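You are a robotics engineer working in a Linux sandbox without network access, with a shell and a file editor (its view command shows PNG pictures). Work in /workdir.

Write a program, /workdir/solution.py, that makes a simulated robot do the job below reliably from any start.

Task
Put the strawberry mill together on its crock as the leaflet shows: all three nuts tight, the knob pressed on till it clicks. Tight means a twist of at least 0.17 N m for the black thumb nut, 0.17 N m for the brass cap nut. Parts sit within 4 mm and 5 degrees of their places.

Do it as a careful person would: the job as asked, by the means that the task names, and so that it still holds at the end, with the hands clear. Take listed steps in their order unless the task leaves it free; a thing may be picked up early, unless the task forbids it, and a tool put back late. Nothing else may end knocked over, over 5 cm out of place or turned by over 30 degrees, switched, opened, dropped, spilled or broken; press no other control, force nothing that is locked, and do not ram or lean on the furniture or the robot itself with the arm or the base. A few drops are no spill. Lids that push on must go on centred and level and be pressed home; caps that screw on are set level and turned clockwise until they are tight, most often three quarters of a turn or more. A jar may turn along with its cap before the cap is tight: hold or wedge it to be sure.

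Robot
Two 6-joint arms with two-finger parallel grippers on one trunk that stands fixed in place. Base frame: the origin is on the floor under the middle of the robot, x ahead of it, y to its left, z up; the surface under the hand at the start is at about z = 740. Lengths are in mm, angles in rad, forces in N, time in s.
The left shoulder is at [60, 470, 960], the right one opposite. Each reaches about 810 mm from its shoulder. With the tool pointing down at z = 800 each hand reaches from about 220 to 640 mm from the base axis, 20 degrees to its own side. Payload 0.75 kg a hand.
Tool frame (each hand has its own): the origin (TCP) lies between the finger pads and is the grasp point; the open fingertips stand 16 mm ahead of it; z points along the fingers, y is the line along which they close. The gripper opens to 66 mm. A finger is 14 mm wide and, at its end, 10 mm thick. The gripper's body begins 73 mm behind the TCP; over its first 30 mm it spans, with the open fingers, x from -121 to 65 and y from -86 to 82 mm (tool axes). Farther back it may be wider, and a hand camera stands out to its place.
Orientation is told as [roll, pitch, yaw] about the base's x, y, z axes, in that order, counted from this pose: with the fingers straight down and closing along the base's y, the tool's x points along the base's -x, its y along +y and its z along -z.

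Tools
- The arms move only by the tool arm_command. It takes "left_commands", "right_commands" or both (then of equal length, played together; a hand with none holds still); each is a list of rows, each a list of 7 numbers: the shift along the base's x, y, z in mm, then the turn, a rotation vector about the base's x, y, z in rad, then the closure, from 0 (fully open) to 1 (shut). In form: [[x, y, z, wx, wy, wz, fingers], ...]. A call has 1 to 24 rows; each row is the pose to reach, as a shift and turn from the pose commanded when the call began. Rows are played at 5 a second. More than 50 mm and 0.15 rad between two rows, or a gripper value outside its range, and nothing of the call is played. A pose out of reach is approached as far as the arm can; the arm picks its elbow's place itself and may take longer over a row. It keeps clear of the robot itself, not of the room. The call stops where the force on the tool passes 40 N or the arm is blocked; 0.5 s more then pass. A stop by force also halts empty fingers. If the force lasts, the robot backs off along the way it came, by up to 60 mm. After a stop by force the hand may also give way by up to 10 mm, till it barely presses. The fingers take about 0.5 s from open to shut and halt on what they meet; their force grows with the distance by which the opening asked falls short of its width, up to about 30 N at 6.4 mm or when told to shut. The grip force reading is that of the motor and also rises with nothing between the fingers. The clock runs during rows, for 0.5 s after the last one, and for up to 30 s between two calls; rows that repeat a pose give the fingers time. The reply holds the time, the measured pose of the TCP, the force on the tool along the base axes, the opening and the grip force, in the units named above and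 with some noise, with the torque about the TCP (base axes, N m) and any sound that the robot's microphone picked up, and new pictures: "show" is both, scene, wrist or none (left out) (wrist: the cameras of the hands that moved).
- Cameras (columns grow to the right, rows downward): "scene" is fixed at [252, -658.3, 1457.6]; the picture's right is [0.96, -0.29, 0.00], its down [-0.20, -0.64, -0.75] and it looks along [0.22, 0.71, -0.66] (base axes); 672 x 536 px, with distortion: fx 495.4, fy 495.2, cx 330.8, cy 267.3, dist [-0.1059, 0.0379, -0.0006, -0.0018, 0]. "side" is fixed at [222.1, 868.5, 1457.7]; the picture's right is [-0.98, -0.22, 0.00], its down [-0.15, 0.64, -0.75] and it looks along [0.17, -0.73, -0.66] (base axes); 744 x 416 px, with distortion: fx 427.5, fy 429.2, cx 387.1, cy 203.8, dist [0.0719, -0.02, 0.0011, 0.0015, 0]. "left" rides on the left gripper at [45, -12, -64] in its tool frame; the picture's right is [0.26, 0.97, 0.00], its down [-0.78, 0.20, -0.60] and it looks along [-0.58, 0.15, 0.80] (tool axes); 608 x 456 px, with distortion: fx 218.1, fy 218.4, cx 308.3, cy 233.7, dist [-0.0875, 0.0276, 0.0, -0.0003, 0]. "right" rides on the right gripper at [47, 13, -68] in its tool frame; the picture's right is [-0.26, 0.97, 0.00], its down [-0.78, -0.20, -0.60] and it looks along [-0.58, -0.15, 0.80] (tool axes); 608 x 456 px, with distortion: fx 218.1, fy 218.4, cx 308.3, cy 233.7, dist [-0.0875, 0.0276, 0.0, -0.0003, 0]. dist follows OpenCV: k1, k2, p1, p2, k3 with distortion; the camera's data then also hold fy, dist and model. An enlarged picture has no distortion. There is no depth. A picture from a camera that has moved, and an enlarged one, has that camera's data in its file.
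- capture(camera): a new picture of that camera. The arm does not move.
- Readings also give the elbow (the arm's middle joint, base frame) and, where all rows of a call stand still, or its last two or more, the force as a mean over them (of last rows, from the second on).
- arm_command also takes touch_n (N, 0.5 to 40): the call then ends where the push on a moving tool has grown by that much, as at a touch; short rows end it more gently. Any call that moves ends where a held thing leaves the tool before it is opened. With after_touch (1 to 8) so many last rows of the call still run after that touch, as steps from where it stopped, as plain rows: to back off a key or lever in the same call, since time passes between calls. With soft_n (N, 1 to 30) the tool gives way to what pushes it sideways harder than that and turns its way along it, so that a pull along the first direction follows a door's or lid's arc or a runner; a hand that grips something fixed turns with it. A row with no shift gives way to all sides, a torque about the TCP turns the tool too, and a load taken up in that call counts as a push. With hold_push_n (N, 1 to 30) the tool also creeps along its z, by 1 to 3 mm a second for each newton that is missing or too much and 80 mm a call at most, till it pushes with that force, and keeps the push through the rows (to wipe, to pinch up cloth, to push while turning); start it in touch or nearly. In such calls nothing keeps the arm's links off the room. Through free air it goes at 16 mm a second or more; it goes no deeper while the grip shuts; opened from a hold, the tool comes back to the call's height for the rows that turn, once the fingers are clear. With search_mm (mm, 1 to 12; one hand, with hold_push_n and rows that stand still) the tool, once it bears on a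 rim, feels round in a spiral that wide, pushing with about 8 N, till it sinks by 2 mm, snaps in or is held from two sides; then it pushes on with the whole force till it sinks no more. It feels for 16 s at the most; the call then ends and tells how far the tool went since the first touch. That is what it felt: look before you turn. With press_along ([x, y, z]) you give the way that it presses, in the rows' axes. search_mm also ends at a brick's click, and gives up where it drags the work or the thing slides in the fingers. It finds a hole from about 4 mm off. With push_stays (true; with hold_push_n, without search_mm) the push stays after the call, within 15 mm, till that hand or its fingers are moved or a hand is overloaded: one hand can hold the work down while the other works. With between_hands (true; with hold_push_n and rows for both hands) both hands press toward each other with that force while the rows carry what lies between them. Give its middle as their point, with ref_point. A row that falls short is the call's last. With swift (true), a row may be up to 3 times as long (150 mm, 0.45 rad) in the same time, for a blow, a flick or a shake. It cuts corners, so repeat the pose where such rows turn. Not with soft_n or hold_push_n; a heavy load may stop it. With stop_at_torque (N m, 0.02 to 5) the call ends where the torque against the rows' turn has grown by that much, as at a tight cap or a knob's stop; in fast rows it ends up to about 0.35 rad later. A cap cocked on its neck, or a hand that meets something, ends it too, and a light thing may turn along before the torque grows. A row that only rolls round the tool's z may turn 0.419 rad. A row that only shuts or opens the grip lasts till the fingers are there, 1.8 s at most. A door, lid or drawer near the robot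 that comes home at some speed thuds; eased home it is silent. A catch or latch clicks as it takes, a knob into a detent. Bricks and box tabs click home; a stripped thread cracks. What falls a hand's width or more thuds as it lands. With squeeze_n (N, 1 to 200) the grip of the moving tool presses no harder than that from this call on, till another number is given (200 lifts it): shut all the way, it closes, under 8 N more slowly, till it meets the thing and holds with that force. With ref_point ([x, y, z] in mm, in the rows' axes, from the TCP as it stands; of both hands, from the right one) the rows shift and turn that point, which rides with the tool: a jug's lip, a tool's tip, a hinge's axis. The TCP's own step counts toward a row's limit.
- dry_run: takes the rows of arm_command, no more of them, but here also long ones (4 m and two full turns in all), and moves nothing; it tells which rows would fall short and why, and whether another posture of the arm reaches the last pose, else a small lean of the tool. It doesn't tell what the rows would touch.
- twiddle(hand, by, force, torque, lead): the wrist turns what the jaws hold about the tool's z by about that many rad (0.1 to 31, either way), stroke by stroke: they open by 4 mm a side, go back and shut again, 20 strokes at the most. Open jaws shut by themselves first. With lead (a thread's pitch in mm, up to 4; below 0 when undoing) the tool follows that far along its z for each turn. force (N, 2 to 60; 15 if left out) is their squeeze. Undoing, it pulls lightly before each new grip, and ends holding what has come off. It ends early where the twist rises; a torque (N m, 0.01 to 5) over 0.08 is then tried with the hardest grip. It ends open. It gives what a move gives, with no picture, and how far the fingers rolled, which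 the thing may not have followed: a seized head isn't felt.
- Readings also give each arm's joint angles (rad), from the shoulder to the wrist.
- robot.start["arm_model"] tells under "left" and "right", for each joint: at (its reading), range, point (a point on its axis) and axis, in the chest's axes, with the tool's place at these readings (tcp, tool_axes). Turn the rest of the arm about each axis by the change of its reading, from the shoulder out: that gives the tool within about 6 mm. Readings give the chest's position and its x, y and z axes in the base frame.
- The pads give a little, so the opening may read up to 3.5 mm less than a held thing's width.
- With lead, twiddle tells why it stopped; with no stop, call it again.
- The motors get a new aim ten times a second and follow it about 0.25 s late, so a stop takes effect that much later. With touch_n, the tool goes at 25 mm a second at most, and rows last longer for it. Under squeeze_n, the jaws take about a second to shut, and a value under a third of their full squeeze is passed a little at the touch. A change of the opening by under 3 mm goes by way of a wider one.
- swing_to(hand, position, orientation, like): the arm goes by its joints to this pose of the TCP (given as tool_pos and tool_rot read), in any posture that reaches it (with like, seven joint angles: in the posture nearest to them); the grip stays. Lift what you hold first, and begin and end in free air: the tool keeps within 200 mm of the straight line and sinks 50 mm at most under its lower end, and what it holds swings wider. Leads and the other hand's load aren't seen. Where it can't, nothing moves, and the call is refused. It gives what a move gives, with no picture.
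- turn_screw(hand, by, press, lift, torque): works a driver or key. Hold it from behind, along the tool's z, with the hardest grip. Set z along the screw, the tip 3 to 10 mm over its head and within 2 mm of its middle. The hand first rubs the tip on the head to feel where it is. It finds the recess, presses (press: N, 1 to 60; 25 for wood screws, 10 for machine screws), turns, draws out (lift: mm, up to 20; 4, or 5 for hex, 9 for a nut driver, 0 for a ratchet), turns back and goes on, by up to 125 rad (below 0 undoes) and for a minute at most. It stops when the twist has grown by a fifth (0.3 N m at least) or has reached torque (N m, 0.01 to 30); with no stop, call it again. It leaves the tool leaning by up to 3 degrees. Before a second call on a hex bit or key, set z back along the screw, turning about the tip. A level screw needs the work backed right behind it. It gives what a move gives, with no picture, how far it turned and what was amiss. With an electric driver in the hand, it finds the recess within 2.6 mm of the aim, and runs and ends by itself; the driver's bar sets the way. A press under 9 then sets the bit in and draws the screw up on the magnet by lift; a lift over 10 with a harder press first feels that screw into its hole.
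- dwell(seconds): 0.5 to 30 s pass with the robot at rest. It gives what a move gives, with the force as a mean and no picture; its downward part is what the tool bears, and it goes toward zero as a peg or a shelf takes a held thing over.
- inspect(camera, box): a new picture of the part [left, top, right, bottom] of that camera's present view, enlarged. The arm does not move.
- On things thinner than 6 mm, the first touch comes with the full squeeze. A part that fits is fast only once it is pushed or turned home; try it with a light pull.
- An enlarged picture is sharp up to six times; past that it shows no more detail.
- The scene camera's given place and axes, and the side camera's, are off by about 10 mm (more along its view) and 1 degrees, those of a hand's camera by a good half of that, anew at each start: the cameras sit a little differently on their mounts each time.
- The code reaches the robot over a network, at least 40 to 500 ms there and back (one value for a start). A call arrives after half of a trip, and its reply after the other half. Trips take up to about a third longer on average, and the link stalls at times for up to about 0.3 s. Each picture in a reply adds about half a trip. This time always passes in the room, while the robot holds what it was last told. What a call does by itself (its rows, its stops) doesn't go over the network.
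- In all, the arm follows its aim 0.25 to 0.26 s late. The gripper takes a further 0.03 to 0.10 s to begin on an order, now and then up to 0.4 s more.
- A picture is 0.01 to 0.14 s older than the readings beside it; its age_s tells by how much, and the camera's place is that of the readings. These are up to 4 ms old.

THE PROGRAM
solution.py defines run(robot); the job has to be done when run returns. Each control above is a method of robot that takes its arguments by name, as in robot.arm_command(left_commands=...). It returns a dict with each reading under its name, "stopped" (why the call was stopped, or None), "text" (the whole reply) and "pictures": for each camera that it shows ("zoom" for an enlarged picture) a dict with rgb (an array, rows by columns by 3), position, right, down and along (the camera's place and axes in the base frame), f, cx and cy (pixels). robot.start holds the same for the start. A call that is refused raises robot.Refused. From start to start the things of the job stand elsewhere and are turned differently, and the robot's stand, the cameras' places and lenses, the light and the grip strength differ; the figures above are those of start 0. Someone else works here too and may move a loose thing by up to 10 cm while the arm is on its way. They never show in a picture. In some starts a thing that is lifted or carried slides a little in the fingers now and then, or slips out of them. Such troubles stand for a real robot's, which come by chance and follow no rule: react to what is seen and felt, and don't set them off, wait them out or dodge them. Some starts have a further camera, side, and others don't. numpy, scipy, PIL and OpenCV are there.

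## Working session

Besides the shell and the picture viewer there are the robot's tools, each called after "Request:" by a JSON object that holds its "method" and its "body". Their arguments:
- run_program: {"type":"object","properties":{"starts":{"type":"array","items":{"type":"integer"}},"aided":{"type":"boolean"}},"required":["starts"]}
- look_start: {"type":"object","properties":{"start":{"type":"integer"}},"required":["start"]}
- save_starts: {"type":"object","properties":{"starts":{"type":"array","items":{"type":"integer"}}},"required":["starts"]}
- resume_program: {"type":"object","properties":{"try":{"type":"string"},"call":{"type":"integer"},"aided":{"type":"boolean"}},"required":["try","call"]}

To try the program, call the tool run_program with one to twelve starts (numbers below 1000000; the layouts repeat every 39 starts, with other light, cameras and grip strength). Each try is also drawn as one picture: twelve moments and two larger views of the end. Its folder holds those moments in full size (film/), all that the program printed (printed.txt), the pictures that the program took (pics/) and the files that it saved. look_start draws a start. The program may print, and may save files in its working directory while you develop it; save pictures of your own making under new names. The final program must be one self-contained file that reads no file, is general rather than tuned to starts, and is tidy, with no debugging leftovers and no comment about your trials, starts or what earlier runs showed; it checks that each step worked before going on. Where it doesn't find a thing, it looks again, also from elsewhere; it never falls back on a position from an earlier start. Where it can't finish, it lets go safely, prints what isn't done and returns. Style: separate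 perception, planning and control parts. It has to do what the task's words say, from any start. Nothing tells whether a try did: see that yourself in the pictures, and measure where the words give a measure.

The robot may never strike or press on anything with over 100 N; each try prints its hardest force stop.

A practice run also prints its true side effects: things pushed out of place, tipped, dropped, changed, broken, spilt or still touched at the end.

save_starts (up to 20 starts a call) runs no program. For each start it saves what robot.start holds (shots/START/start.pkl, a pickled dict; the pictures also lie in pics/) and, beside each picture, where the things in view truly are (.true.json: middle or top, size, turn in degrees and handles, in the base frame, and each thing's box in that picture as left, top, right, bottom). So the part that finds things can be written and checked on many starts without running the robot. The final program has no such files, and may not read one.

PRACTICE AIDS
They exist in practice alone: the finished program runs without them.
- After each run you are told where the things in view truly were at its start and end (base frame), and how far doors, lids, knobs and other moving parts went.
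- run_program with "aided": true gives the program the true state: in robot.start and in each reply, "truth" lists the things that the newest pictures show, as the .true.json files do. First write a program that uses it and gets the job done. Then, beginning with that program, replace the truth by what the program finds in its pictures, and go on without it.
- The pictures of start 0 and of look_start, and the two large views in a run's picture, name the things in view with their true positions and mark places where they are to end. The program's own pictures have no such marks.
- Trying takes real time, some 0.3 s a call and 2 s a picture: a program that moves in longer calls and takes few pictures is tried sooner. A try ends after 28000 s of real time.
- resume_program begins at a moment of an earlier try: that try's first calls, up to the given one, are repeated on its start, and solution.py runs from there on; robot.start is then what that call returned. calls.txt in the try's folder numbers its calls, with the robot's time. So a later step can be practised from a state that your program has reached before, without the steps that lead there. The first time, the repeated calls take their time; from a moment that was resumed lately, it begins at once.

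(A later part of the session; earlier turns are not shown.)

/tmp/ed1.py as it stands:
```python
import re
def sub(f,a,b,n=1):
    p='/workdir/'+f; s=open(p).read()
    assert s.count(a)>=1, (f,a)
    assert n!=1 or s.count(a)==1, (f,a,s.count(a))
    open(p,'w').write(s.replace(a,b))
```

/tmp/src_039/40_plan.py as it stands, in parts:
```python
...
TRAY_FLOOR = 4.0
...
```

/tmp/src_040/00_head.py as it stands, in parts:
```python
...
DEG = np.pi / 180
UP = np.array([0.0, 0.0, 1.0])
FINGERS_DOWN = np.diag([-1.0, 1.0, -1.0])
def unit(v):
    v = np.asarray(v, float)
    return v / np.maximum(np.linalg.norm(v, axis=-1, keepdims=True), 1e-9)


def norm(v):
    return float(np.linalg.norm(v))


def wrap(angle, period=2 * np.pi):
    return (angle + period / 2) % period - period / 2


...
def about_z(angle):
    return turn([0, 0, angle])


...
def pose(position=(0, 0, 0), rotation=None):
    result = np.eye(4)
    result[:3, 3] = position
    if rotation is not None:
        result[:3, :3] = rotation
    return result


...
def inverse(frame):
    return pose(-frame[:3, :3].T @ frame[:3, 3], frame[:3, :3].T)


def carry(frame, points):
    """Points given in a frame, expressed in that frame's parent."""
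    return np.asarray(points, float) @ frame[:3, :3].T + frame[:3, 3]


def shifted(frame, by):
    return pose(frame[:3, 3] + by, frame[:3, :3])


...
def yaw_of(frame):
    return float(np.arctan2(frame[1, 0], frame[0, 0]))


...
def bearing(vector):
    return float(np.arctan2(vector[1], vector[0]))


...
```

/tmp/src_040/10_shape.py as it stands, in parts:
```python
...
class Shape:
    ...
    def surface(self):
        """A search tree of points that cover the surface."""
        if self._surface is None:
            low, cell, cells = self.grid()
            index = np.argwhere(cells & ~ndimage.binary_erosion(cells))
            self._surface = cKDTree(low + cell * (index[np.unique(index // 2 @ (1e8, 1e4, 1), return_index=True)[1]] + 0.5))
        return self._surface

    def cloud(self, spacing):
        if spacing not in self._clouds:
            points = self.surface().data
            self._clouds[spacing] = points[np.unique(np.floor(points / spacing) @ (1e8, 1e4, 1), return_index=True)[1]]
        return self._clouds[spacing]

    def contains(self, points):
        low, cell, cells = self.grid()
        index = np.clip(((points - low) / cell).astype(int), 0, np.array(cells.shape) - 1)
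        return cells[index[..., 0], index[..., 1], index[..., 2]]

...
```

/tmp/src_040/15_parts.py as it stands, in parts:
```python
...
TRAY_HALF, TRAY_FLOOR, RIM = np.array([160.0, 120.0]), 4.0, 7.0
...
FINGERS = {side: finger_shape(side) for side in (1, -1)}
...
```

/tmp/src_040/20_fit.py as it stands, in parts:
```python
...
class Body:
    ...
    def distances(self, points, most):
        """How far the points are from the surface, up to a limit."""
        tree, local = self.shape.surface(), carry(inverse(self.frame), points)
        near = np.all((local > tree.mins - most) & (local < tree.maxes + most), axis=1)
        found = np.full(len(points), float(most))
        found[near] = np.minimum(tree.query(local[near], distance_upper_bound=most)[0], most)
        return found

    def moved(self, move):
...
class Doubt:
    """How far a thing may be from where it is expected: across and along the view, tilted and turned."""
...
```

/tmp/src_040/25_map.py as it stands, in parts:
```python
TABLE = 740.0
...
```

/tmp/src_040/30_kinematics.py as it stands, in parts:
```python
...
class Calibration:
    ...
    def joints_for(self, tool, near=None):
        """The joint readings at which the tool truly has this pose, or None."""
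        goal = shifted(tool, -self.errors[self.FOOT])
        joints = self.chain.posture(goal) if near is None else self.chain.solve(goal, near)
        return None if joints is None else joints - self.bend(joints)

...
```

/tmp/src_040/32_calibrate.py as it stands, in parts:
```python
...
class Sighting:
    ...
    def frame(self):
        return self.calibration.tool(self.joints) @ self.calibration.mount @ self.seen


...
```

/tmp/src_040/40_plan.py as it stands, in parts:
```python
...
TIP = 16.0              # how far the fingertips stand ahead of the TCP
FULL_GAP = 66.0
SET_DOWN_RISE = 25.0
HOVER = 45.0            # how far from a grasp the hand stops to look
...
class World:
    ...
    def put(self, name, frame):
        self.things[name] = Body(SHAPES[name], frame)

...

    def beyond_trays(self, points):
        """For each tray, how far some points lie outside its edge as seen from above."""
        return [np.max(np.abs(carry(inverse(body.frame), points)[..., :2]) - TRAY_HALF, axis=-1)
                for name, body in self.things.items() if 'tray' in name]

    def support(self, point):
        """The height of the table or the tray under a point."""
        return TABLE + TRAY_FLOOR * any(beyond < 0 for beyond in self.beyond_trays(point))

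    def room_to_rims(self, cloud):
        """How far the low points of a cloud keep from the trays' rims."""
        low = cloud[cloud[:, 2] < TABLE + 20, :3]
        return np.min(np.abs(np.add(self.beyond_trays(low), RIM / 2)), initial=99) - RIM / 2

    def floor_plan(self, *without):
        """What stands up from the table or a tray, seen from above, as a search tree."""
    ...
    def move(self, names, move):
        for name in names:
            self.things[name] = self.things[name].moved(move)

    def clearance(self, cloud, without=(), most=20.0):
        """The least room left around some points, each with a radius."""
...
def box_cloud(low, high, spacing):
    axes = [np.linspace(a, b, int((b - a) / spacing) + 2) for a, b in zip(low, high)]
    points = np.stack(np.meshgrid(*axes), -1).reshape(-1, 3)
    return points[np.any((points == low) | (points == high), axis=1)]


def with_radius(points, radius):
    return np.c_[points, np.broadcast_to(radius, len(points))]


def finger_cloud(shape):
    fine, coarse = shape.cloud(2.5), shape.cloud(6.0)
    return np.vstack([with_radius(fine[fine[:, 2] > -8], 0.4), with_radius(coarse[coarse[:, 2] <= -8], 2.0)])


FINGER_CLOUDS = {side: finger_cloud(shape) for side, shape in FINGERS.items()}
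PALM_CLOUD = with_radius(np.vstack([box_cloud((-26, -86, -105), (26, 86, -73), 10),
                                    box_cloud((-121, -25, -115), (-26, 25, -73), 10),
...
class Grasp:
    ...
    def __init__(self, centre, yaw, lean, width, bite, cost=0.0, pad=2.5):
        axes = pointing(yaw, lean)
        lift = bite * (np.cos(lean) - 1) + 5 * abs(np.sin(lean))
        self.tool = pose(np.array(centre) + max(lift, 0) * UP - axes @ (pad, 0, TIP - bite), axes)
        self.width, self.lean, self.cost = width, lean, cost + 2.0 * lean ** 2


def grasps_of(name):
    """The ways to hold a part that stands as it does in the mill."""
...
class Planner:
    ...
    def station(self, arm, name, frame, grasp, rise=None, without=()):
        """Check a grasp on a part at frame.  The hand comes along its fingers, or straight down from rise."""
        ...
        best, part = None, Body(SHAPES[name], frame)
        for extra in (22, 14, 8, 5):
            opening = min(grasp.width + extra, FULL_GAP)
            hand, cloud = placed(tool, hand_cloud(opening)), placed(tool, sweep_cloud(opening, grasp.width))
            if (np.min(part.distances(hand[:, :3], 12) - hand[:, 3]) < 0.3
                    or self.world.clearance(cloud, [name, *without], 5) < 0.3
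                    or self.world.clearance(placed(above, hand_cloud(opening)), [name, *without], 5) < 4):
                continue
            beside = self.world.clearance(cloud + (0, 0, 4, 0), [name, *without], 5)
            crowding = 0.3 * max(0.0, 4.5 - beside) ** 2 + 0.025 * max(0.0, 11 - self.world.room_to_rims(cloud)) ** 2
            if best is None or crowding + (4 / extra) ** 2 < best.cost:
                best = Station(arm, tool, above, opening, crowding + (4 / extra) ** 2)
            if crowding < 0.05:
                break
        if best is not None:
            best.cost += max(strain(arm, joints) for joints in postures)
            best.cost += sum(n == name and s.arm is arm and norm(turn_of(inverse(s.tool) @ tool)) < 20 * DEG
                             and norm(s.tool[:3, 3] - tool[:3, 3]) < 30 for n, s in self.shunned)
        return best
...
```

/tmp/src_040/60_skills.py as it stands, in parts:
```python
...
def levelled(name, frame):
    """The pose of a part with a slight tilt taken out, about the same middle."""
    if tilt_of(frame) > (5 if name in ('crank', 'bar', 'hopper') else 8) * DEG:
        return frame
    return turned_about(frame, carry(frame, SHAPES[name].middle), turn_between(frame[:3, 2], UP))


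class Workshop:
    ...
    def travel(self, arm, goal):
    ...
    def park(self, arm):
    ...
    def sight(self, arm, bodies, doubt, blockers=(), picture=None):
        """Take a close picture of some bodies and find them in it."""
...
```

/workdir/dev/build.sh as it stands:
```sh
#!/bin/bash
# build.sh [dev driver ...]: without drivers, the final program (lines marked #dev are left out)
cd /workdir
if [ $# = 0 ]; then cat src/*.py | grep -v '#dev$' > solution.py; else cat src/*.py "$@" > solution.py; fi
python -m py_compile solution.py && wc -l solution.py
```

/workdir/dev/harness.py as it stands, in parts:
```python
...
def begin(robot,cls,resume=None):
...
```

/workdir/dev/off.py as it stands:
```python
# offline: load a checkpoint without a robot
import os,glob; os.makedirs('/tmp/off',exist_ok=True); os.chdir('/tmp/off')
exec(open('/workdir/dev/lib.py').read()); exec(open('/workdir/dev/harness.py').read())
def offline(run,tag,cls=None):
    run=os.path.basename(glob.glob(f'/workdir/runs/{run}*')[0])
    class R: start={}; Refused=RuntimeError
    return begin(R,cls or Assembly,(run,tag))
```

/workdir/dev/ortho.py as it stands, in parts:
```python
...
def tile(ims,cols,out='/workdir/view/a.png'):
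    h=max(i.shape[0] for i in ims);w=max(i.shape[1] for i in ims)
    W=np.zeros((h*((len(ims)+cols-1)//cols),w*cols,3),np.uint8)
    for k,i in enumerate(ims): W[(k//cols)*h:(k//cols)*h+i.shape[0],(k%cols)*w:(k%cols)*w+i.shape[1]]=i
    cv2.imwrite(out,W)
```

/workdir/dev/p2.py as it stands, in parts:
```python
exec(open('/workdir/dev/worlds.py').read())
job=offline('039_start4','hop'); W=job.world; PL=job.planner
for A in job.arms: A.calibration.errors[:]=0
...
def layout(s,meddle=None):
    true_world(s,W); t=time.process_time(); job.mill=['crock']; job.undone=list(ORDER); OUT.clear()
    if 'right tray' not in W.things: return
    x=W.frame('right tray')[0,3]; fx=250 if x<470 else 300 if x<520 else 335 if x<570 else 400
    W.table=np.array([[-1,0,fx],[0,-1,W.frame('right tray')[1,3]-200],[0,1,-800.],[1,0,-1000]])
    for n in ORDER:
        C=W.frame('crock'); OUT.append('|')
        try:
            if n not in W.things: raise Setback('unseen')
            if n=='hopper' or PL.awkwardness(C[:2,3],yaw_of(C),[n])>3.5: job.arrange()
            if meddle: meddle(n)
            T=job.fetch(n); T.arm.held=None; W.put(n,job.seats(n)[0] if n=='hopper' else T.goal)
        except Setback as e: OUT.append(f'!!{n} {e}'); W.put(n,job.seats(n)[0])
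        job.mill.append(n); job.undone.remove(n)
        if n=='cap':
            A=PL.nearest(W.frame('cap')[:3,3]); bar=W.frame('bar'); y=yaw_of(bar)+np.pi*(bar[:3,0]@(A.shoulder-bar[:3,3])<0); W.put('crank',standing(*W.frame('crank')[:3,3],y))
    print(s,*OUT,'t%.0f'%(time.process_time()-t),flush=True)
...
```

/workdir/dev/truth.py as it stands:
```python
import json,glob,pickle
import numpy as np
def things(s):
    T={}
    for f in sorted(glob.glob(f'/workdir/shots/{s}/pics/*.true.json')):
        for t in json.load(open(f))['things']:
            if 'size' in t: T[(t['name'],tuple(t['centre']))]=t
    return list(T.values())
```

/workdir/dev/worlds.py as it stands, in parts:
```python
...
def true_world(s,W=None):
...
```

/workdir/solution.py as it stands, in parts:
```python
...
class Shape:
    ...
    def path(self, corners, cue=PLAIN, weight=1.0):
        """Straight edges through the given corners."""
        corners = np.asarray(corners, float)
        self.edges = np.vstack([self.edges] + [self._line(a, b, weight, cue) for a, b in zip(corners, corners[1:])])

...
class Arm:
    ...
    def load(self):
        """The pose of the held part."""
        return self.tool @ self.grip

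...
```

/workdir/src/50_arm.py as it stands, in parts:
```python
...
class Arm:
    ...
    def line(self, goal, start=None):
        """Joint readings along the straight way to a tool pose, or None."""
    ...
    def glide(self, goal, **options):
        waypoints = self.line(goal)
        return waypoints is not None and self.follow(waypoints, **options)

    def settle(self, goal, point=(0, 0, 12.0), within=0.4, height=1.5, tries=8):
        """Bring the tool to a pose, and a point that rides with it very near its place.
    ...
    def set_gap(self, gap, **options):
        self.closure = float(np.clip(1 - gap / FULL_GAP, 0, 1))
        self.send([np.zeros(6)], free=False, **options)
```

```bash
cd /workdir; cat > dev/x6.py <<'EOF'
def main(robot):
    job=begin(robot,Assembly); W=job.world; A=job.arms[1]
    job.park(job.arms[0]); A.set_gap(0)
    home=W.frame('bar').copy()
    for d in ((1,0,0),(-1,0,0),(0,1,0),(0,-1,0)):
        d=np.array(d,float)
        for depth in (2,7,12):
            B=W.frame('bar'); drift=(inverse(home)@B)[1,3]
            for s in ((1,-1) if drift<0 else (-1,1)):
                way=s*B[:3,1]   # push direction
                yaw=bearing(way)-bearing(FINGERS_DOWN@d)
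                R=about_z(yaw)@FINGERS_DOWN
                at=lambda off,z: pose(W.frame('bar')[:3,3]-way*(13+off)+(6-z+TIP)*UP,R)
                if A.calibration.joints_for(at(22,-30)) is not None: break
            try:
                job.travel(A,at(22,-25))
                fit=job.sight(A,[W.things['bar']],Doubt(14,7,2*DEG,8*DEG)); W.put('bar',levelled('bar',fit.move@W.frame('bar')))
                A.settle(at(22,depth),within=1.5,height=1)
                fit=job.sight(A,[W.things['bar']],Doubt(5,3,1*DEG,3*DEG)); W.put('bar',levelled('bar',fit.move@W.frame('bar')))
                A.settle(at(18,depth),within=1.5,height=0.7)
                before=W.frame('bar').copy(); back=at(20,depth)
                A.glide(at(-2,depth),step=4)
                fit=job.sight(A,[W.things['bar']],Doubt(14,3,1*DEG,10*DEG)); W.put('bar',levelled('bar',fit.move@W.frame('bar')))
                B=W.frame('bar'); tip=carry(inverse(B),carry(A.tool,(0,0,TIP)))
                moved=carry(inverse(B),carry(before,(tip[0],0,0)))[1]
                print('dir',d[:2],'depth %.1f'%(6-tip[2]),'extent %.1f'%(abs(tip[1])-13),'along %.0f'%tip[0],'moved %.1f'%moved,'turn %.1f'%(wrap(yaw_of(B)-yaw_of(before))/DEG),'score %.2f'%fit.score,'gap',A.gap)
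                A.glide(back,step=10); A.glide(shifted(A.tool,40*UP),step=15)
            except Setback as e: print(d,depth,e); A.glide(shifted(A.tool,40*UP),step=15)
EOF
dev/build.sh dev/harness.py dev/x6.py
```

```text
2998 solution.py
```

Request:
{"method": "resume_program", "body": {"try": "041_start24", "call": 75, "aided": true}}

```text
start 24: the program crashed; ended at 173 s after 0 calls; force stops 0; side effects: none; picture: runs/042_start24/film.png
truly, at the start (base frame, mm): stoneware crock middle [480.0, 36.0, 795.0], turned 11.0 degrees; mill hopper middle [622.0, 348.0, 775.0], turned -74.0 degrees; sieve disc middle [464.0, 335.0, 754.0], turned 102.0 degrees; mill paddle middle [487.0, 225.0, 777.0], turned -78.0 degrees; red bridge bar middle [555.0, -305.0, 759.0], turned 0.0 degrees; mill crank middle [627.0, -57.0, 753.0], turned 85.0 degrees; black thumb nut middle [609.0, -514.0, 747.0], turned 144.0 degrees; black thumb nut middle [585.0, -205.0, 747.0], turned 128.0 degrees; brass cap nut middle [400.0, -158.0, 748.0], turned 29.0 degrees; red crank knob middle [476.0, -140.0, 757.0], turned -50.0 degrees; yellow hopper tray middle [558.0, 298.0, 749.0], turned -78.0 degrees
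truly, at the end (base frame, mm): stoneware crock middle [480.0, 36.0, 795.0], turned 11.0 degrees; mill hopper middle [622.0, 348.0, 775.0], turned -74.0 degrees; sieve disc middle [464.0, 335.0, 754.0], turned 102.0 degrees; mill paddle middle [487.0, 225.0, 777.0], turned -78.0 degrees; red bridge bar middle [555.0, -305.0, 759.0], turned 0.0 degrees; mill crank middle [627.0, -57.0, 753.0], turned 85.0 degrees; black thumb nut middle [609.0, -514.0, 747.0], turned 144.0 degrees; black thumb nut middle [585.0, -205.0, 747.0], turned 128.0 degrees; brass cap nut middle [400.0, -158.0, 748.0], turned 29.0 degrees; red crank knob middle [476.0, -140.0, 757.0], turned -50.0 degrees; mill leaflet middle [845.0, -96.0, 873.0], turned -91.0 degrees; yellow crank tray middle [555.0, -355.0, 748.0], turned -90.0 degrees; yellow hopper tray middle [558.0, 298.0, 749.0], turned -78.0 degrees
Traceback (most recent call last):
  File "solution.py", line 2968, in run
    try: main(robot)
         ~~~~^^^^^^^
  File "solution.py", line 2972, in main
    job=begin(robot,Assembly); W=job.world; A=job.arms[1]
  File "solution.py", line 2938, in begin
    r=pickle.load(open(f,'rb'))['readings']
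      ~~~~~~~~~~~^^^^^^^^^^^^^^
EOFError: Ran out of input

During handling of the above exception, another exception occurred:

Traceback (most recent call last):
  File "solution.py", line 2969, in run
    except Exception: print(REC.count(),traceback.format_exc().strip().split('\n')[-1][:200]); log(traceback.format_exc())
                            ^^^
NameError: name 'REC' is not defined. Did you mean: 'RED'?

During handling of the above exception, another exception occurred:

Traceback (most recent call last):
  File "solution.py", line 2970, in run
    finally: REC.save()
             ^^^
NameError: name 'REC' is not defined. Did you mean: 'RED'?
```

```bash
cd /workdir; df -h /workdir /tmp | cat; find runs -name 'ck_*.pkl' -size 0 | head -30; du -sh runs; du -sh runs/041_start24
```

```text
Filesystem      Size  Used Avail Use% Mounted on
/dev/vda        252G  6.9G   75G   9% /
/dev/vda        252G  6.9G   75G   9% /
5.4G	runs
131M	runs/041_start24
```

```bash
cd /workdir; python - <<'EOF'
import glob,pickle,os
for f in sorted(glob.glob('/workdir/runs/*/ck_*.pkl'))[::-1]:
    if f.split('/')[3]<'032': break
    try: pickle.load(open(f,'rb'))
    except Exception as e: print(f,os.path.getsize(f),repr(e))
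EOF
sed -n 2930,2942p solution.py; ls -la runs/042_start24 | head -20
```

```text
/workdir/runs/040_start22/ck_sie.pkl 560599 EOFError('Ran out of input')
/workdir/runs/040_start22/ck_pad.pkl 560600 EOFError('Ran out of input')
/workdir/runs/040_start22/ck_nut.pkl 560600 EOFError('Ran out of input')
/workdir/runs/040_start22/ck_kno.pkl 560600 EOFError('Ran out of input')
/workdir/runs/040_start22/ck_hop.pkl 560599 EOFError('Ran out of input')
/workdir/runs/040_start22/ck_cra.pkl 560600 EOFError('Ran out of input')
/workdir/runs/040_start22/ck_cap.pkl 560600 EOFError('Ran out of input')
/workdir/runs/040_start22/ck_bar.pkl 560600 EOFError('Ran out of input')
/workdir/runs/040_start21/ck_sie.pkl 560455 EOFError('Ran out of input')
/workdir/runs/040_start21/ck_sec.pkl 560456 EOFError('Ran out of input')
/workdir/runs/040_start21/ck_pad.pkl 560455 EOFError('Ran out of input')
/workdir/runs/040_start21/ck_nut.pkl 560456 EOFError('Ran out of input')
/workdir/runs/040_start21/ck_kno.pkl 560456 EOFError('Ran out of input')
/workdir/runs/040_start21/ck_hop.pkl 560455 EOFError('Ran out of input')
/workdir/runs/040_start21/ck_cra.pkl 560456 EOFError('Ran out of input')
/workdir/runs/040_start21/ck_cap.pkl 560456 EOFError('Ran out of input')
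/workdir/runs/040_start21/ck_bar.pkl 560456 EOFError('Ran out of input')
/workdir/runs/040_start20/ck_sie.pkl 560593 EOFError('Ran out of input')
/workdir/runs/040_start20/ck_sec.pkl 560594 EOFError('Ran out of input')
/workdir/runs/040_start20/ck_pad.pkl 560594 EOFError('Ran out of input')
/workdir/runs/040_start20/ck_nut.pkl 560594 EOFError('Ran out of input')
/workdir/runs/040_start20/ck_kno.pkl 560594 EOFError('Ran out of input')
/workdir/runs/040_start20/ck_hop.pkl 560593 EOFError('Ran out of input')
/workdir/runs/040_start20/ck_cra.pkl 560594 EOFError('Ran out of input')
/workdir/runs/040_start20/ck_cap.pkl 560594 EOFError('Ran out of input')
/workdir/runs/040_start20/ck_bar.pkl 560594 EOFError('Ran out of input')
/workdir/runs/040_start19/ck_sie.pkl 560462 EOFError('Ran out of input')
/workdir/runs/040_start19/ck_sec.pkl 560463 EOFError('Ran out of input')
/workdir/runs/040_start19/ck_pad.pkl 560462 EOFError('Ran out of input')
/workdir/runs/040_start19/ck_nut.pkl 560463 EOFError('Ran out of input')
/workdir/runs/040_start19/ck_kno.pkl 560463 EOFError('Ran out of input')
/workdir/runs/040_start19/ck_hop.pkl 560462 EOFError('Ran out of input')
/workdir/runs/040_start19/ck_cra.pkl 560463 EOFError('Ran out of input')
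/workdir/runs/040_start19/ck_cap.pkl 560463 EOFError('Ran out of input')
/workdir/runs/040_start19/ck_bar.pkl 560463 EOFError('Ran out of input')
/workdir/runs/040_start18/ck_sie.pkl 560457 EOFError('Ran out of input')
/workdir/runs/040_start18/ck_sec.pkl 560458 EOFError('Ran out of input')
/workdir/runs/040_start18/ck_pad.pkl 560458 EOFError('Ran out of input')
/workdir/runs/040_start18/ck_nut.pkl 560458 EOFError('Ran out of input')
/workdir/runs/040_start18/ck_kno.pkl 560458 EOFError('Ran out of input')
/workdir/runs/040_start18/ck_hop.pkl 560457 EOFError('Ran out of input')
/workdir/runs/040_start18/ck_cra.pkl 560458 EOFError('Ran out of input')
/workdir/runs/040_start18/ck_cap.pkl 560458 EOFError('Ran out of input')
/workdir/runs/040_start18/ck_bar.pkl 560458 EOFError('Ran out of input')
/workdir/runs/040_start17/ck_sie.pkl 560458 EOFError('Ran out of input')
/workdir/runs/040_start17/ck_sec.pkl 560459 EOFError('Ran out of input')
/workdir/runs/040_start17/ck_pad.pkl 560459 EOFError('Ran out of input')
/workdir/runs/040_start17/ck_nut.pkl 560459 EOFError('Ran out of input')
/workdir/runs/040_start17/ck_kno.pkl 560459 EOFError('Ran out of input')
/workdir/runs/040_start17/ck_hop.pkl 560458 EOFError('Ran out of input')
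/workdir/runs/040_start17/ck_cra.pkl 560459 EOFError('Ran out of input')
/workdir/runs/040_start17/ck_cap.pkl 560459 EOFError('Ran out of input')
/workdir/runs/040_start17/ck_bar.pkl 560459 EOFError('Ran out of input')
/workdir/runs/040_start16/ck_sie.pkl 560589 EOFError('Ran out of input')
/workdir/runs/040_start16/ck_sec.pkl 560590 EOFError('Ran out of input')
/workdir/runs/040_start16/ck_pad.pkl 560590 EOFError('Ran out of input')
/workdir/runs/040_start16/ck_nut.pkl 560590 EOFError('Ran out of input')
/workdir/runs/040_start16/ck_hop.pkl 560589 EOFError('Ran out of input')
/workdir/runs/040_start16/ck_cra.pkl 560590 EOFError('Ran out of input')
/workdir/runs/040_start16/ck_bar.pkl 560590 EOFError('Ran out of input')
/workdir/runs/040_start15/ck_sie.pkl 560591 EOFError('Ran out of input')
/workdir/runs/040_start15/ck_sec.pkl 560592 EOFError('Ran out of input')
/workdir/runs/040_start15/ck_pad.pkl 560592 EOFError('Ran out of input')
/workdir/runs/040_start15/ck_nut.pkl 560592 EOFError('Ran out of input')
/workdir/runs/040_start15/ck_kno.pkl 560592 EOFError('Ran out of input')
/workdir/runs/040_start15/ck_hop.pkl 560591 EOFError('Ran out of input')
/workdir/runs/040_start15/ck_cra.pkl 560592 EOFError('Ran out of input')
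/workdir/runs/040_start15/ck_cap.pkl 560592 EOFError('Ran out of input')
/workdir/runs/040_start15/ck_bar.pkl 560592 EOFError('Ran out of input')
/workdir/runs/040_start13/ck_sie.pkl 560725 EOFError('Ran out of input')
/workdir/runs/040_start13/ck_sec.pkl 560726 EOFError('Ran out of input')
/workdir/runs/040_start13/ck_pad.pkl 560726 EOFError('Ran out of input')
/workdir/runs/040_start13/ck_nut.pkl 560726 EOFError('Ran out of input')
/workdir/runs/040_start13/ck_kno.pkl 560726 EOFError('Ran out of input')
/workdir/runs/040_start13/ck_hop.pkl 560725 EOFError('Ran out of input')
/workdir/runs/040_start13/ck_cra.pkl 560726 EOFError('Ran out of input')
/workdir/runs/040_start13/ck_cap.pkl 560726 EOFError('Ran out of input')
/workdir/runs/040_start13/ck_bar.pkl 560726 EOFError('Ran out of input')
/workdir/runs/040_start12/ck_sie.pkl 560717 EOFError('Ran out of input')
/workdir/runs/040_start12/ck_sec.pkl 560718 EOFError('Ran out of input')
/workdir/runs/040_start12/ck_pad.pkl 560718 EOFError('Ran out of input')
/workdir/runs/040_start12/ck_kno.pkl 560718 EOFError('Ran out of input')
/workdir/runs/040_start12/ck_hop.pkl 560717 EOFError('Ran out of input')
/workdir/runs/040_start12/ck_cra.pkl 560718 EOFError('Ran out of input')
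/workdir/runs/040_start12/ck_cap.pkl 560718 EOFError('Ran out of input')
/workdir/runs/040_start12/ck_bar.pkl 560718 EOFError('Ran out of input')
/workdir/runs/040_start11/ck_sie.pkl 560474 EOFError('Ran out of input')
/workdir/runs/040_start11/ck_sec.pkl 560475 EOFError('Ran out of input')
/workdir/runs/040_start11/ck_pad.pkl 560475 EOFError('Ran out of input')
/workdir/runs/040_start11/ck_nut.pkl 560475 EOFError('Ran out of input')
/workdir/runs/040_start11/ck_kno.pkl 560475 EOFError('Ran out of input')
/workdir/runs/040_start11/ck_hop.pkl 560474 EOFError('Ran out of input')
/workdir/runs/040_start11/ck_cra.pkl 560475 EOFError('Ran out of input')
/workdir/runs/040_start11/ck_bar.pkl 560475 EOFError('Ran out of input')
/workdir/runs/040_start10/ck_sie.pkl 560596 EOFError('Ran out of input')
/workdir/runs/040_start10/ck_sec.pkl 560596 EOFError('Ran out of input')
/workdir/runs/040_start10/ck_pad.pkl 560596 EOFError('Ran out of input')
/workdir/runs/040_start10/ck_nut.pkl 560596 EOFError('Ran out of input')
/workdir/runs/040_start10/ck_kno.pkl 560596 EOFError('Ran out of input')
/workdir/runs/040_start10/ck_hop.pkl 560596 EOFError('Ran out of input')
/workdir/runs/040_start10/ck_cra.pkl 560596 EOFError('Ran out of input')
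/workdir/runs/040_start10/ck_cap.pkl 560596 EOFError('Ran out of input')
/workdir/runs/040_start10/ck_bar.pkl 560596 EOFError('Ran out of input')
def resumed(robot): return len(robot.start.get('pictures',()))<3
def begin(robot,cls,resume=None):
    global REC,FIRST
    if resume is None and resumed(robot):
        import glob
        found=[]
        for f in sorted(glob.glob('/workdir/runs/*/ck_*.pkl'))[::-1]:
            if f.split('/')[3]<'032': break
            r=pickle.load(open(f,'rb'))['readings']
            found.append((round(sum(norm(np.subtract(r[k],robot.start[k])) for k in('left_tool_pos','right_tool_pos','left_finger_gap','right_finger_gap')),0),-os.path.getmtime(f),f))
        d,_,f=min(found); resume=f.split('/')[3],f.split('ck_')[1][:-4]; print('resumed',resume,d)
    if resume is None:
        REC=Recorder(robot); FIRST={k:v for k,v in robot.start.items() if k!='pictures'}; FIRST['pictures']={k:{**p,'rgb':np.zeros_like(p['rgb'][:,:,:1])} for k,p in robot.start['pictures'].items() if k in('left','right')}
total 1448
drwxr-xr-x   4 agent agent    4096 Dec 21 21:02 .
drwxr-xr-x 100 agent agent    4096 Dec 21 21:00 ..
-rw-r--r--   1 agent agent    1544 Jan  1  1970 calls.txt
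drwxr-xr-x   2 agent agent    4096 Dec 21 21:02 film
-rw-r--r--   1 agent agent 1302773 Jan  1  1970 film.png
-rw-r--r--   1 agent agent       0 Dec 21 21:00 log.txt
-rw-r--r--   1 agent agent       0 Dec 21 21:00 moves.txt
drwxr-xr-x   2 agent agent    4096 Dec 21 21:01 pics
-rw-r--r--   1 agent agent    1182 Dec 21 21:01 printed.txt
-rw-r--r--   1 agent agent  150902 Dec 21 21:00 solution.py
```

```bash
cd /workdir; sed -i "s/<'032': break/<'041': break/" dev/harness.py; rm runs/040_*/ck_*.pkl; dev/build.sh dev/harness.py dev/x6.py
```

```text
2998 solution.py
```

Request:
{"method": "resume_program", "body": {"try": "041_start24", "call": 75, "aided": true}}

```text
start 24: the program ran to its end; ended at 343 s after 134 calls; force stops 0; side effects: none; picture: runs/043_start24/film.png
truly, at the start (base frame, mm): stoneware crock middle [480.0, 36.0, 795.0], turned 11.0 degrees; mill hopper middle [622.0, 348.0, 775.0], turned -74.0 degrees; sieve disc middle [464.0, 335.0, 754.0], turned 102.0 degrees; mill paddle middle [487.0, 225.0, 777.0], turned -78.0 degrees; red bridge bar middle [555.0, -305.0, 759.0], turned 0.0 degrees; mill crank middle [627.0, -57.0, 753.0], turned 85.0 degrees; black thumb nut middle [609.0, -514.0, 747.0], turned 144.0 degrees; black thumb nut middle [585.0, -205.0, 747.0], turned 128.0 degrees; brass cap nut middle [400.0, -158.0, 748.0], turned 29.0 degrees; red crank knob middle [476.0, -140.0, 757.0], turned -50.0 degrees; yellow hopper tray middle [558.0, 298.0, 749.0], turned -78.0 degrees
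truly, at the end (base frame, mm): stoneware crock middle [480.0, 36.0, 795.0], turned 11.0 degrees; mill hopper middle [622.0, 348.0, 775.0], turned -74.0 degrees; sieve disc middle [464.0, 335.0, 754.0], turned 102.0 degrees; mill paddle middle [487.0, 225.0, 777.0], turned -78.0 degrees; red bridge bar middle [558.0, -336.0, 759.0], turned 4.0 degrees; mill crank middle [627.0, -57.0, 753.0], turned 85.0 degrees; black thumb nut middle [609.0, -514.0, 747.0], turned 144.0 degrees; black thumb nut middle [585.0, -205.0, 747.0], turned 128.0 degrees; brass cap nut middle [400.0, -158.0, 748.0], turned 29.0 degrees; red crank knob middle [476.0, -140.0, 757.0], turned -50.0 degrees; yellow crank tray middle [555.0, -355.0, 748.0], turned -90.0 degrees; mill leaflet middle [845.0, -96.0, 873.0], turned -91.0 degrees; yellow hopper tray middle [558.0, 298.0, 749.0], turned -78.0 degrees
resumed ('041_start24', 'map') 1.0
dir [1. 0.] depth 1.2 extent 7.1 along 1 moved 7.7 turn -0.0 score 0.62 gap 0.0
dir [1. 0.] depth 8.3 extent 7.1 along 1 moved -9.4 turn -0.1 score 0.62 gap 0.0
dir [1. 0.] depth 12.4 extent 7.2 along -0 moved 8.7 turn -0.0 score 0.62 gap 0.0
dir [-1.  0.] depth 3.9 extent 5.1 along -1 moved -5.8 turn 1.8 score 0.28 gap 0.0
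dir [-1.  0.] depth 10.3 extent 5.0 along -4 moved -6.6 turn 1.7 score 0.24 gap 0.0
dir [-1.  0.] depth 15.1 extent 5.1 along -1 moved 6.5 turn 1.1 score 0.32 gap 0.0
dir [0. 1.] depth -0.4 extent 1.0 along 1 moved -1.0 turn -0.3 score 0.77 gap 0.0
dir [0. 1.] depth 8.2 extent 9.0 along -0 moved -9.9 turn 2.1 score 0.68 gap 0.0
dir [0. 1.] depth 14.3 extent 8.8 along -0 moved -8.6 turn -0.1 score 0.70 gap 0.0
dir [ 0. -1.] depth 2.6 extent 8.7 along 2 moved 10.3 turn 0.2 score 0.61 gap 0.0
dir [ 0. -1.] depth 6.7 extent 9.0 along -1 moved 8.6 turn 0.5 score 0.57 gap 0.0
dir [ 0. -1.] depth 12.9 extent 8.8 along 1 moved 8.4 turn -0.1 score 0.56 gap 0.0
```

```bash
cd /workdir; cp -r src /tmp/src_041; python - <<'EOF'
exec(open('/tmp/ed1.py').read())
sub('src/20_fit.py','''        """How far the points are from the surface, up to a limit."""''','''        """How far the points are outside the surface, up to a limit."""''')
sub('src/20_fit.py','''        found[near] = np.minimum(tree.query(local[near], distance_upper_bound=most)[0], most)
''','''        found[near] = np.minimum(tree.query(local[near], distance_upper_bound=most)[0], most)
        found[near] *= np.where(self.shape.contains(local[near]), -1, 1)
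''')
sub('src/40_plan.py','''    def room_to_rims(self, cloud):
        """How far the low points of a cloud keep from the trays' rims."""
        low = cloud[cloud[:, 2] < TABLE + 20, :3]
        return np.min(np.abs(np.add(self.beyond_trays(low), RIM / 2)), initial=99) - RIM / 2

''','')
sub('src/40_plan.py','''    def beyond_trays(self, points):
        """For each tray, how far some points lie outside its edge as seen from above."""
        return [np.max(np.abs(carry(inverse(body.frame), points)[..., :2]) - TRAY_HALF, axis=-1)
                for name, body in self.things.items() if 'tray' in name]

''','')
sub('src/40_plan.py','''        return TABLE + TRAY_FLOOR * any(beyond < 0 for beyond in self.beyond_trays(point))
''','''        return TABLE + TRAY_FLOOR * any(np.all(np.abs(carry(inverse(body.frame), point)[:2]) < TRAY_HALF)
                                        for name, body in self.things.items() if 'tray' in name)
''')
sub('src/40_plan.py','''def finger_cloud(shape):
    fine, coarse = shape.cloud(2.5), shape.cloud(6.0)
    return np.vstack([with_radius(fine[fine[:, 2] > -8], 0.4), with_radius(coarse[coarse[:, 2] <= -8], 2.0)])


FINGER_CLOUDS = {side: finger_cloud(shape) for side, shape in FINGERS.items()}
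''','''def finger_cloud(side):
    """The room that a finger takes up.  Its end is blunter than it looks."""
    end, root = box_cloud((-FINGER_HALF, 0, -8), (FINGER_HALF, 10, TIP), 3), FINGERS[side].cloud(6.0)
    return np.vstack([with_radius(end * (1, side, 1), 0.0), with_radius(root[root[:, 2] <= -8], 2.0)])


FINGER_CLOUDS = {side: finger_cloud(side) for side in FINGERS}
''')
sub('src/40_plan.py','''FULL_GAP = 66.0
''','''FINGER_HALF = 7.0       # half a finger's width
FULL_GAP = 66.0
''')
sub('src/40_plan.py','''lift = bite * (np.cos(lean) - 1) + 5 * abs(np.sin(lean))''','''lift = bite * (np.cos(lean) - 1) + (FINGER_HALF + 0.5) * abs(np.sin(lean)) - pad * np.sin(lean)''')
sub('src/40_plan.py','''            beside = self.world.clearance(cloud + (0, 0, 4, 0), [name, *without], 5)
            crowding = 0.3 * max(0.0, 4.5 - beside) ** 2 + 0.025 * max(0.0, 11 - self.world.room_to_rims(cloud)) ** 2
''','''            crowding = 0.12 * (6.5 - self.world.clearance(cloud + (0, 0, 5, 0), [name, *without], 6.5)) ** 2
''')
EOF
grep -n "beyond_trays\|room_to_rims" src/*.py; cat dev/lib.py dev/worlds.py; ls shots | tr '\n' ' '
```

```text
import glob,pickle,json,sys,time
exec(''.join(open(f).read() for f in sorted(glob.glob('/workdir/src/*.py'))))
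np.set_printoptions(linewidth=200,suppress=True,precision=2)
def tile(ims,cols,out='/workdir/view/a.png'):
    h=max(i.shape[0] for i in ims);w=max(i.shape[1] for i in ims)
    W=np.zeros((h*((len(ims)+cols-1)//cols),w*cols,3),np.uint8)
    for k,i in enumerate(ims): W[(k//cols)*h:(k//cols)*h+i.shape[0],(k%cols)*w:(k%cols)*w+i.shape[1]]=i
    cv2.imwrite(out,W)
def draw(pic,bodies=(),blockers=(),sc=1,col=(0,255,0),im=None,text=None):
    if im is None:
        im=(255*(pic.rgb[:,:,::-1]/255.)**0.75).astype(np.uint8)
        if sc!=1: im=cv2.resize(im,None,fx=sc,fy=sc,interpolation=cv2.INTER_CUBIC if sc>1 else cv2.INTER_AREA)
    if len(bodies):
        P=visible_edges(pic,bodies,blockers,500)[:,:3]
        for u,v in np.round((pic.project(P)+0.5)*sc-0.5).astype(int): im[min(v,im.shape[0]-1),max(u-1,0):u+1]=col
    if text: cv2.putText(im,text,(3,14),0,.5,(0,0,0),3); cv2.putText(im,text,(3,14),0,.5,(255,255,255),1)
    return im
def unpack(r):
    r=dict(r); r['pictures']={k:{**{a:b for a,b in p.items() if a!='png'},'rgb':cv2.imdecode(np.frombuffer(p['png'],np.uint8),1)} for k,p in r['pictures'].items()}
    return r
NAMES={'stoneware crock':'crock','mill hopper':'hopper','sieve disc':'sieve','mill paddle':'paddle','red bridge bar':'bar','mill crank':'crank','black thumb nut':'nut','brass cap nut':'cap','red crank knob':'knob','yellow hopper tray':'tray','yellow crank tray':'tray','mill leaflet':'leaflet'}
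def true_frame(t):
    F=standing(t['centre'][0],t['centre'][1],t['foot_top_z'][0],t['yaw']*DEG)
    return F@pose([-26.7,0,0]) if t['name']=='mill crank' else F
def load(run):
    """arms, pictures (with .side, .zoom, .gap), truth"""
    log=pickle.load(open(f'/workdir/runs/{run}/rec.pkl','rb'))
    class R: start=unpack(log[0][2])
    link=Link(R); arms={s:Arm(link,s) for s in('left','right')}; pics=[]; T={}
    for n,(name,k,r) in enumerate(log):
        for t in r.get('truth',[]):
            if t['name'] in NAMES: T[(t['name'],tuple(t['centre']))]=t
        if name in('capture','inspect') and k['camera'] in arms:
            rr=unpack(r); setattr(R,name,staticmethod(lambda rr=rr,**_:rr)); p=arms[k['camera']].photograph(np.zeros((2,3)) if name=='inspect' else None)
            p.side=k['camera']; p.zoom=name=='inspect'; p.gap=arms[p.side].gap; p.call=n; pics.append(p)
        else: link.readings.update(r)
    return arms,pics,[(NAMES[t['name']],true_frame(t),t) for t in T.values()]
def shape_named(n): return FINGERS[n[1]] if isinstance(n,tuple) else SHAPES[n]
def loadfit(f):
    d=pickle.load(open(f,'rb')); p=Picture.__new__(Picture); vars(p).update(d['pic']); p._tones={}
    p.rgb=cv2.imdecode(np.frombuffer(d['png'],np.uint8),1); d['p']=p; d['file']=f
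    d['B']=[Body(shape_named(n),F) for n,F in d['bodies']]; d['K']=[Body(shape_named(n),F) for n,F in d['blockers']]; d['D']=Doubt(**d['doubt'])
    return d
def ortho(pic,F,xs,ys,z,sc=8):
    g=np.stack(np.meshgrid(np.arange(xs[0],xs[1],1/sc),np.arange(ys[1],ys[0],-1/sc),[z]),-1)[:,:,0]
    im=pic.sample(pic.rgb,pic.project(carry(F,g)))[:,:,::-1].astype(float); lo,hi=np.percentile(im,(2,99.5)); im=np.clip((im-lo)/(hi-lo)*255,0,255).astype(np.uint8).copy()
    for x in range(int(np.ceil(xs[0]/10))*10,int(xs[1]),10):
        for y in range(int(np.ceil(ys[0]/10))*10,int(ys[1]),10): cv2.circle(im,(int((x-xs[0])*sc),int((ys[1]-y)*sc)),1,(0,0,255),-1)
        cv2.putText(im,str(x),(int((x-xs[0])*sc)-8,10),0,.35,(255,0,0))
    for y in range(int(np.ceil(ys[0]/10))*10,int(ys[1]),10): cv2.putText(im,str(y),(0,int((ys[1]-y)*sc)+3),0,.35,(255,0,0))
    return im
from scipy.optimize import least_squares
_g=open('/workdir/dev/geo.py').read(); exec(_g[_g.index('def fitparams'):_g.index('def tru(')])
exec(open('/workdir/dev/off.py').read()); exec(open('/workdir/dev/truth.py').read())
def true_world(s,W=None):
    W=W or World(); W.things={}; nuts=0; T=things(s)
    for t in T:
        if t['name'] in NAMES:
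            n=NAMES[t['name']]
            if n=='nut': n=['nut','second nut'][nuts]; nuts+=1
            W.put(n,true_frame(t))
    return W
0 1 10 11 12 13 14 15 16 17 18 19 2 20 21 22 23 24 25 26 27 3 4 5 6 7 8 9 
```

```bash
cd /workdir; (python dev/p2.py 0 1 2 3 4 5 6 7 8 9 10 11 12 13 > /tmp/p2a.txt 2>&1 &) ; python dev/p2.py 14 15 16 17 18 19 20 21 22 23 24 25 26 27 > /tmp/p2b.txt 2>&1; sleep 20; cat /tmp/p2a.txt /tmp/p2b.txt | cut -c1-330
```

```text
Still running in the background as job /tmp/bash_jobs.1000/1230c0618927 (pid 5671).
```

```bash
cat /tmp/p2a.txt /tmp/p2b.txt | cut -c1-330
```

```text
0 | ->[410, 196]-165 hop:l0/0.1 | sie:l0/0.2 | pad:l0/0.1 | bar:r0/0.5 bar:l0/0.3 | nut:r0/0.1 nut:l0/0.1 | !!second nut no hand can bring the second nut to the mill | cra:r0/0.3 cra:l0/0.1 | cap:l0/0.2 | kno:r0/0.1 kno:l0/0.1 t200
1 | pad:r0/0.1 ->[386, -100]-13 hop:l24/0.9 | sie:l24/1.3 | pad:r0/0.1 | bar:r0/0.2 | ->[386, 100]17 !!nut no hand can bring the nut to the mill | sec:r0/0.2 sec:l0/1.3 | cra:r24/0.7 | cap:r24/0.9 cap:l0/1.3 | kno:r0/0.1 kno:l0/1.2 t205
2 | pad:l0/0.1 ->[394, 220]115 hop:l0/0.1 | sie:l0/0.1 | pad:l0/0.1 | bar:r12/0.5 bar:l0/0.3 | nut:r0/0.1 nut:l0/0.1 | sec:r0/0.1 sec:l0/0.1 | cra:r12/2.8 cra:l0/0.1 | cap:l0/1.5 | kno:r24/0.7 kno:l0/0.1 t26
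3 | ->[330, -92]-14 hop:l12/0.3 | sie:l24/0.9 | pad:l24/0.8 | bar:r0/0.2 | nut:r0/0.1 | sec:r24/1.5 sec:r0/0.1 | cra:r12/3.4 cra:r0/0.1 | cap:r24/0.8 cap:r0/0.1 | kno:r0/0.6 t33
4 | ->[354, 180]113 hop:l0/0.1 | sie:l0/0.2 | pad:l0/0.1 | bar:r0/0.2 bar:l0/0.2 | nut:r43/3.3 nut:l0/0.1 | sec:r12/0.7 sec:l0/0.1 | cra:r35/2.0 | cap:r0/0.3 cap:l0/0.1 | kno:r0/0.1 kno:l0/0.1 t23
14 | ->[418, -148]-20 hop:l35/2.3 | sie:l12/0.4 sie:r12/0.5 | pad:r24/1.0 | bar:r0/0.1 | nut:r0/0.1 | sec:r43/3.3 sec:r0/0.1 | cra:r0/0.2 | cap:r0/0.1 | kno:r35/1.8 kno:r0/0.1 t18
15 | ->[330, -68]164 hop:l12/0.2 | sie:l12/0.7 | pad:l12/0.6 | bar:r0/0.3 | nut:r24/1.1 nut:r0/0.1 | sec:r0/0.1 | !!crank no hand can bring the crank to the mill | cap:r0/0.2 | kno:r12/1.0 kno:r0/0.1 t332
16 | kno:r0/0.1 ->[418, -148]163 hop:l35/1.7 | sie:l12/0.3 sie:r12/0.5 | pad:l12/0.2 pad:r12/0.2 | bar:r0/0.1 | nut:r0/0.1 | sec:r0/0.1 | cra:r0/1.9 | cap:r24/0.8 cap:r0/0.1 | kno:r0/0.1 t17
17 | ->[418, 148]16 hop:l12/0.2 | sie:l0/0.1 | pad:l0/0.1 | bar:r0/0.5 bar:l24/0.9 | nut:r12/0.2 nut:l0/0.5 | sec:r12/0.2 sec:l0/0.5 | cra:r35/1.9 | cap:r35/1.5 cap:l0/0.4 | kno:r12/0.4 kno:l0/0.5 t16
18 | ->[362, 188]-23 hop:l0/0.1 | sie:l0/0.2 | pad:l0/0.1 | bar:r0/0.5 bar:l12/0.6 | nut:r0/0.1 nut:l0/0.1 | sec:r12/0.3 sec:l0/0.1 | cra:r0/2.7 cra:l0/0.1 | cap:r0/0.1 cap:l0/0.1 | kno:r0/0.1 kno:l0/0.1 t17
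19 | ->[386, 196]-179 hop:l0/0.1 | sie:l0/0.1 | pad:l24/1.1 | bar:r0/0.5 bar:l12/0.3 | nut:r12/0.3 nut:l0/0.1 | sec:r0/0.3 sec:l0/0.1 | cra:r12/3.0 cra:l0/0.1 | cap:r0/0.3 cap:l0/0.1 | kno:r12/0.2 kno:l0/0.1 t29
20 | ->[418, -148]165 hop:l35/1.6 | sie:l12/0.3 sie:r12/0.5 | pad:l12/0.2 pad:r12/0.2 | bar:r0/0.1 | nut:r0/0.1 | sec:r0/1.2 | cra:r12/3.5 cra:r0/0.1 | cap:r0/0.1 | kno:r43/2.7 kno:r0/0.1 t33
21 | ->[330, 108]14 hop:l0/0.1 | sie:l12/0.2 | pad:l0/0.1 | bar:r35/2.3 | nut:r0/0.1 nut:l0/0.3 | sec:r0/0.2 sec:l0/0.3 | cra:r12/1.2 | !!cap no hand can bring the cap to the mill | kno:r0/0.2 kno:l0/0.3 t99
22 | ->[346, 180]-56 hop:l0/0.2 | sie:l0/0.2 | pad:l0/0.1 | bar:r0/0.2 bar:l-24/0.9 | nut:r0/0.2 nut:l0/0.1 | sec:r0/0.1 sec:l0/0.1 | cra:r35/1.8 | cap:r24/1.0 cap:l0/0.1 | kno:r0/0.1 kno:l0/0.1 t17
```

```bash
cd /workdir; kill -- -$(cat /tmp/bash_jobs.1000/1230c0618927/pid); pkill -f dev/p2.py; cat > dev/p3.py <<'EOF'
exec(open('/workdir/dev/worlds.py').read())
job=offline('039_start4','hop'); W=job.world; PL=job.planner
for A in job.arms: A.calibration.errors[:]=0
A=job.arms[1]; ims=[]
for s in range(28):
    true_world(s,W)
    if 'right tray' not in W.things: print(s,'no tray'); continue
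    T=W.frame('right tray'); out=[]
    for n in ('nut','second nut','cap','knob','crank','bar'):
        if n not in W.things: continue
        t=time.process_time(); F=W.frame(n)
        st=[(g.cost+x.cost,g.lean/DEG,x.opening) for g in grasps_of(n) for x in [PL.station(A,n,F,g)] if x]
        if not st or min(st)[0]>3: 
            out.append(f'{n} {len(st)} {np.round(min(st),1) if st else ""} at {(inverse(T)@F)[:3,3].round()} reach {norm((F[:3,3]-A.shoulder)[:2]):.0f}')
            im=np.full((300,300,3),255,np.uint8); c=W.things[n].middle
            for m,b in W.things.items():
                P=carry(b.frame,b.shape.surface().data); P=P[P[:,2]>745.5]
                for p in P[(np.abs(P-c)[:,:2]<74).all(1)]: cv2.circle(im,(int(150-2*(p[1]-c[1])),int(150-2*(p[0]-c[0]))),1,(0,0,255) if m==n else (0,160,160) if 'tray' in m else (90,90,90),-1)
            d=unit((A.shoulder-c)[:2]); cv2.line(im,(150,150),(int(150-60*d[1]),int(150-60*d[0])),(255,0,0)); cv2.putText(im,f'{s} {n} {len(st)}',(3,14),0,.5,(0,0,0),1); ims.append(im)
    print(s,out,flush=True)
tile(ims,6)
EOF
time python dev/p3.py
```

```text
0 ['second nut 0  at [-31.  95.   4.] reach 458']
1 ['nut 0  at [-144.  102.    4.] reach 402']
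2 []
3 ['crank 3 [ 3.1 12.  16. ] at [-9. 92.  4.] reach 464']
4 []
5 ['second nut 0  at [  57. -102.    4.] reach 480']
6 ['crank 15 [ 3.1 12.  22. ] at [ 11. 151.  -1.] reach 528']
7 ['second nut 0  at [ 30. 246.   0.] reach 699', 'crank 0  at [104. 272.   0.] reach 772']
8 []
9 []
10 []
11 ['second nut 0  at [-72. 103.   4.] reach 497', 'crank 0  at [131. 191.   0.] reach 708']
12 []
13 []
14 ['second nut 0  at [139. 229.   0.] reach 721']
15 ['crank 0  at [193.  29.  -2.] reach 604']
16 []
17 []
18 []
19 []
20 []
21 ['cap 0  at [135.  94.   4.] reach 640']
22 []
23 []
24 no tray
25 ['crank 15 [ 3.2  0.  25.2] at [-103. -157.   -1.] reach 342']
26 ['crank 8 [ 4.1 24.  30. ] at [-134.  -68.    3.] reach 325']
27 ['crank 4 [ 4.3 35.  30. ] at [162. 197.   0.] reach 664']
real	2m24.652s
user	2m24.746s
sys	0m0.220s
```

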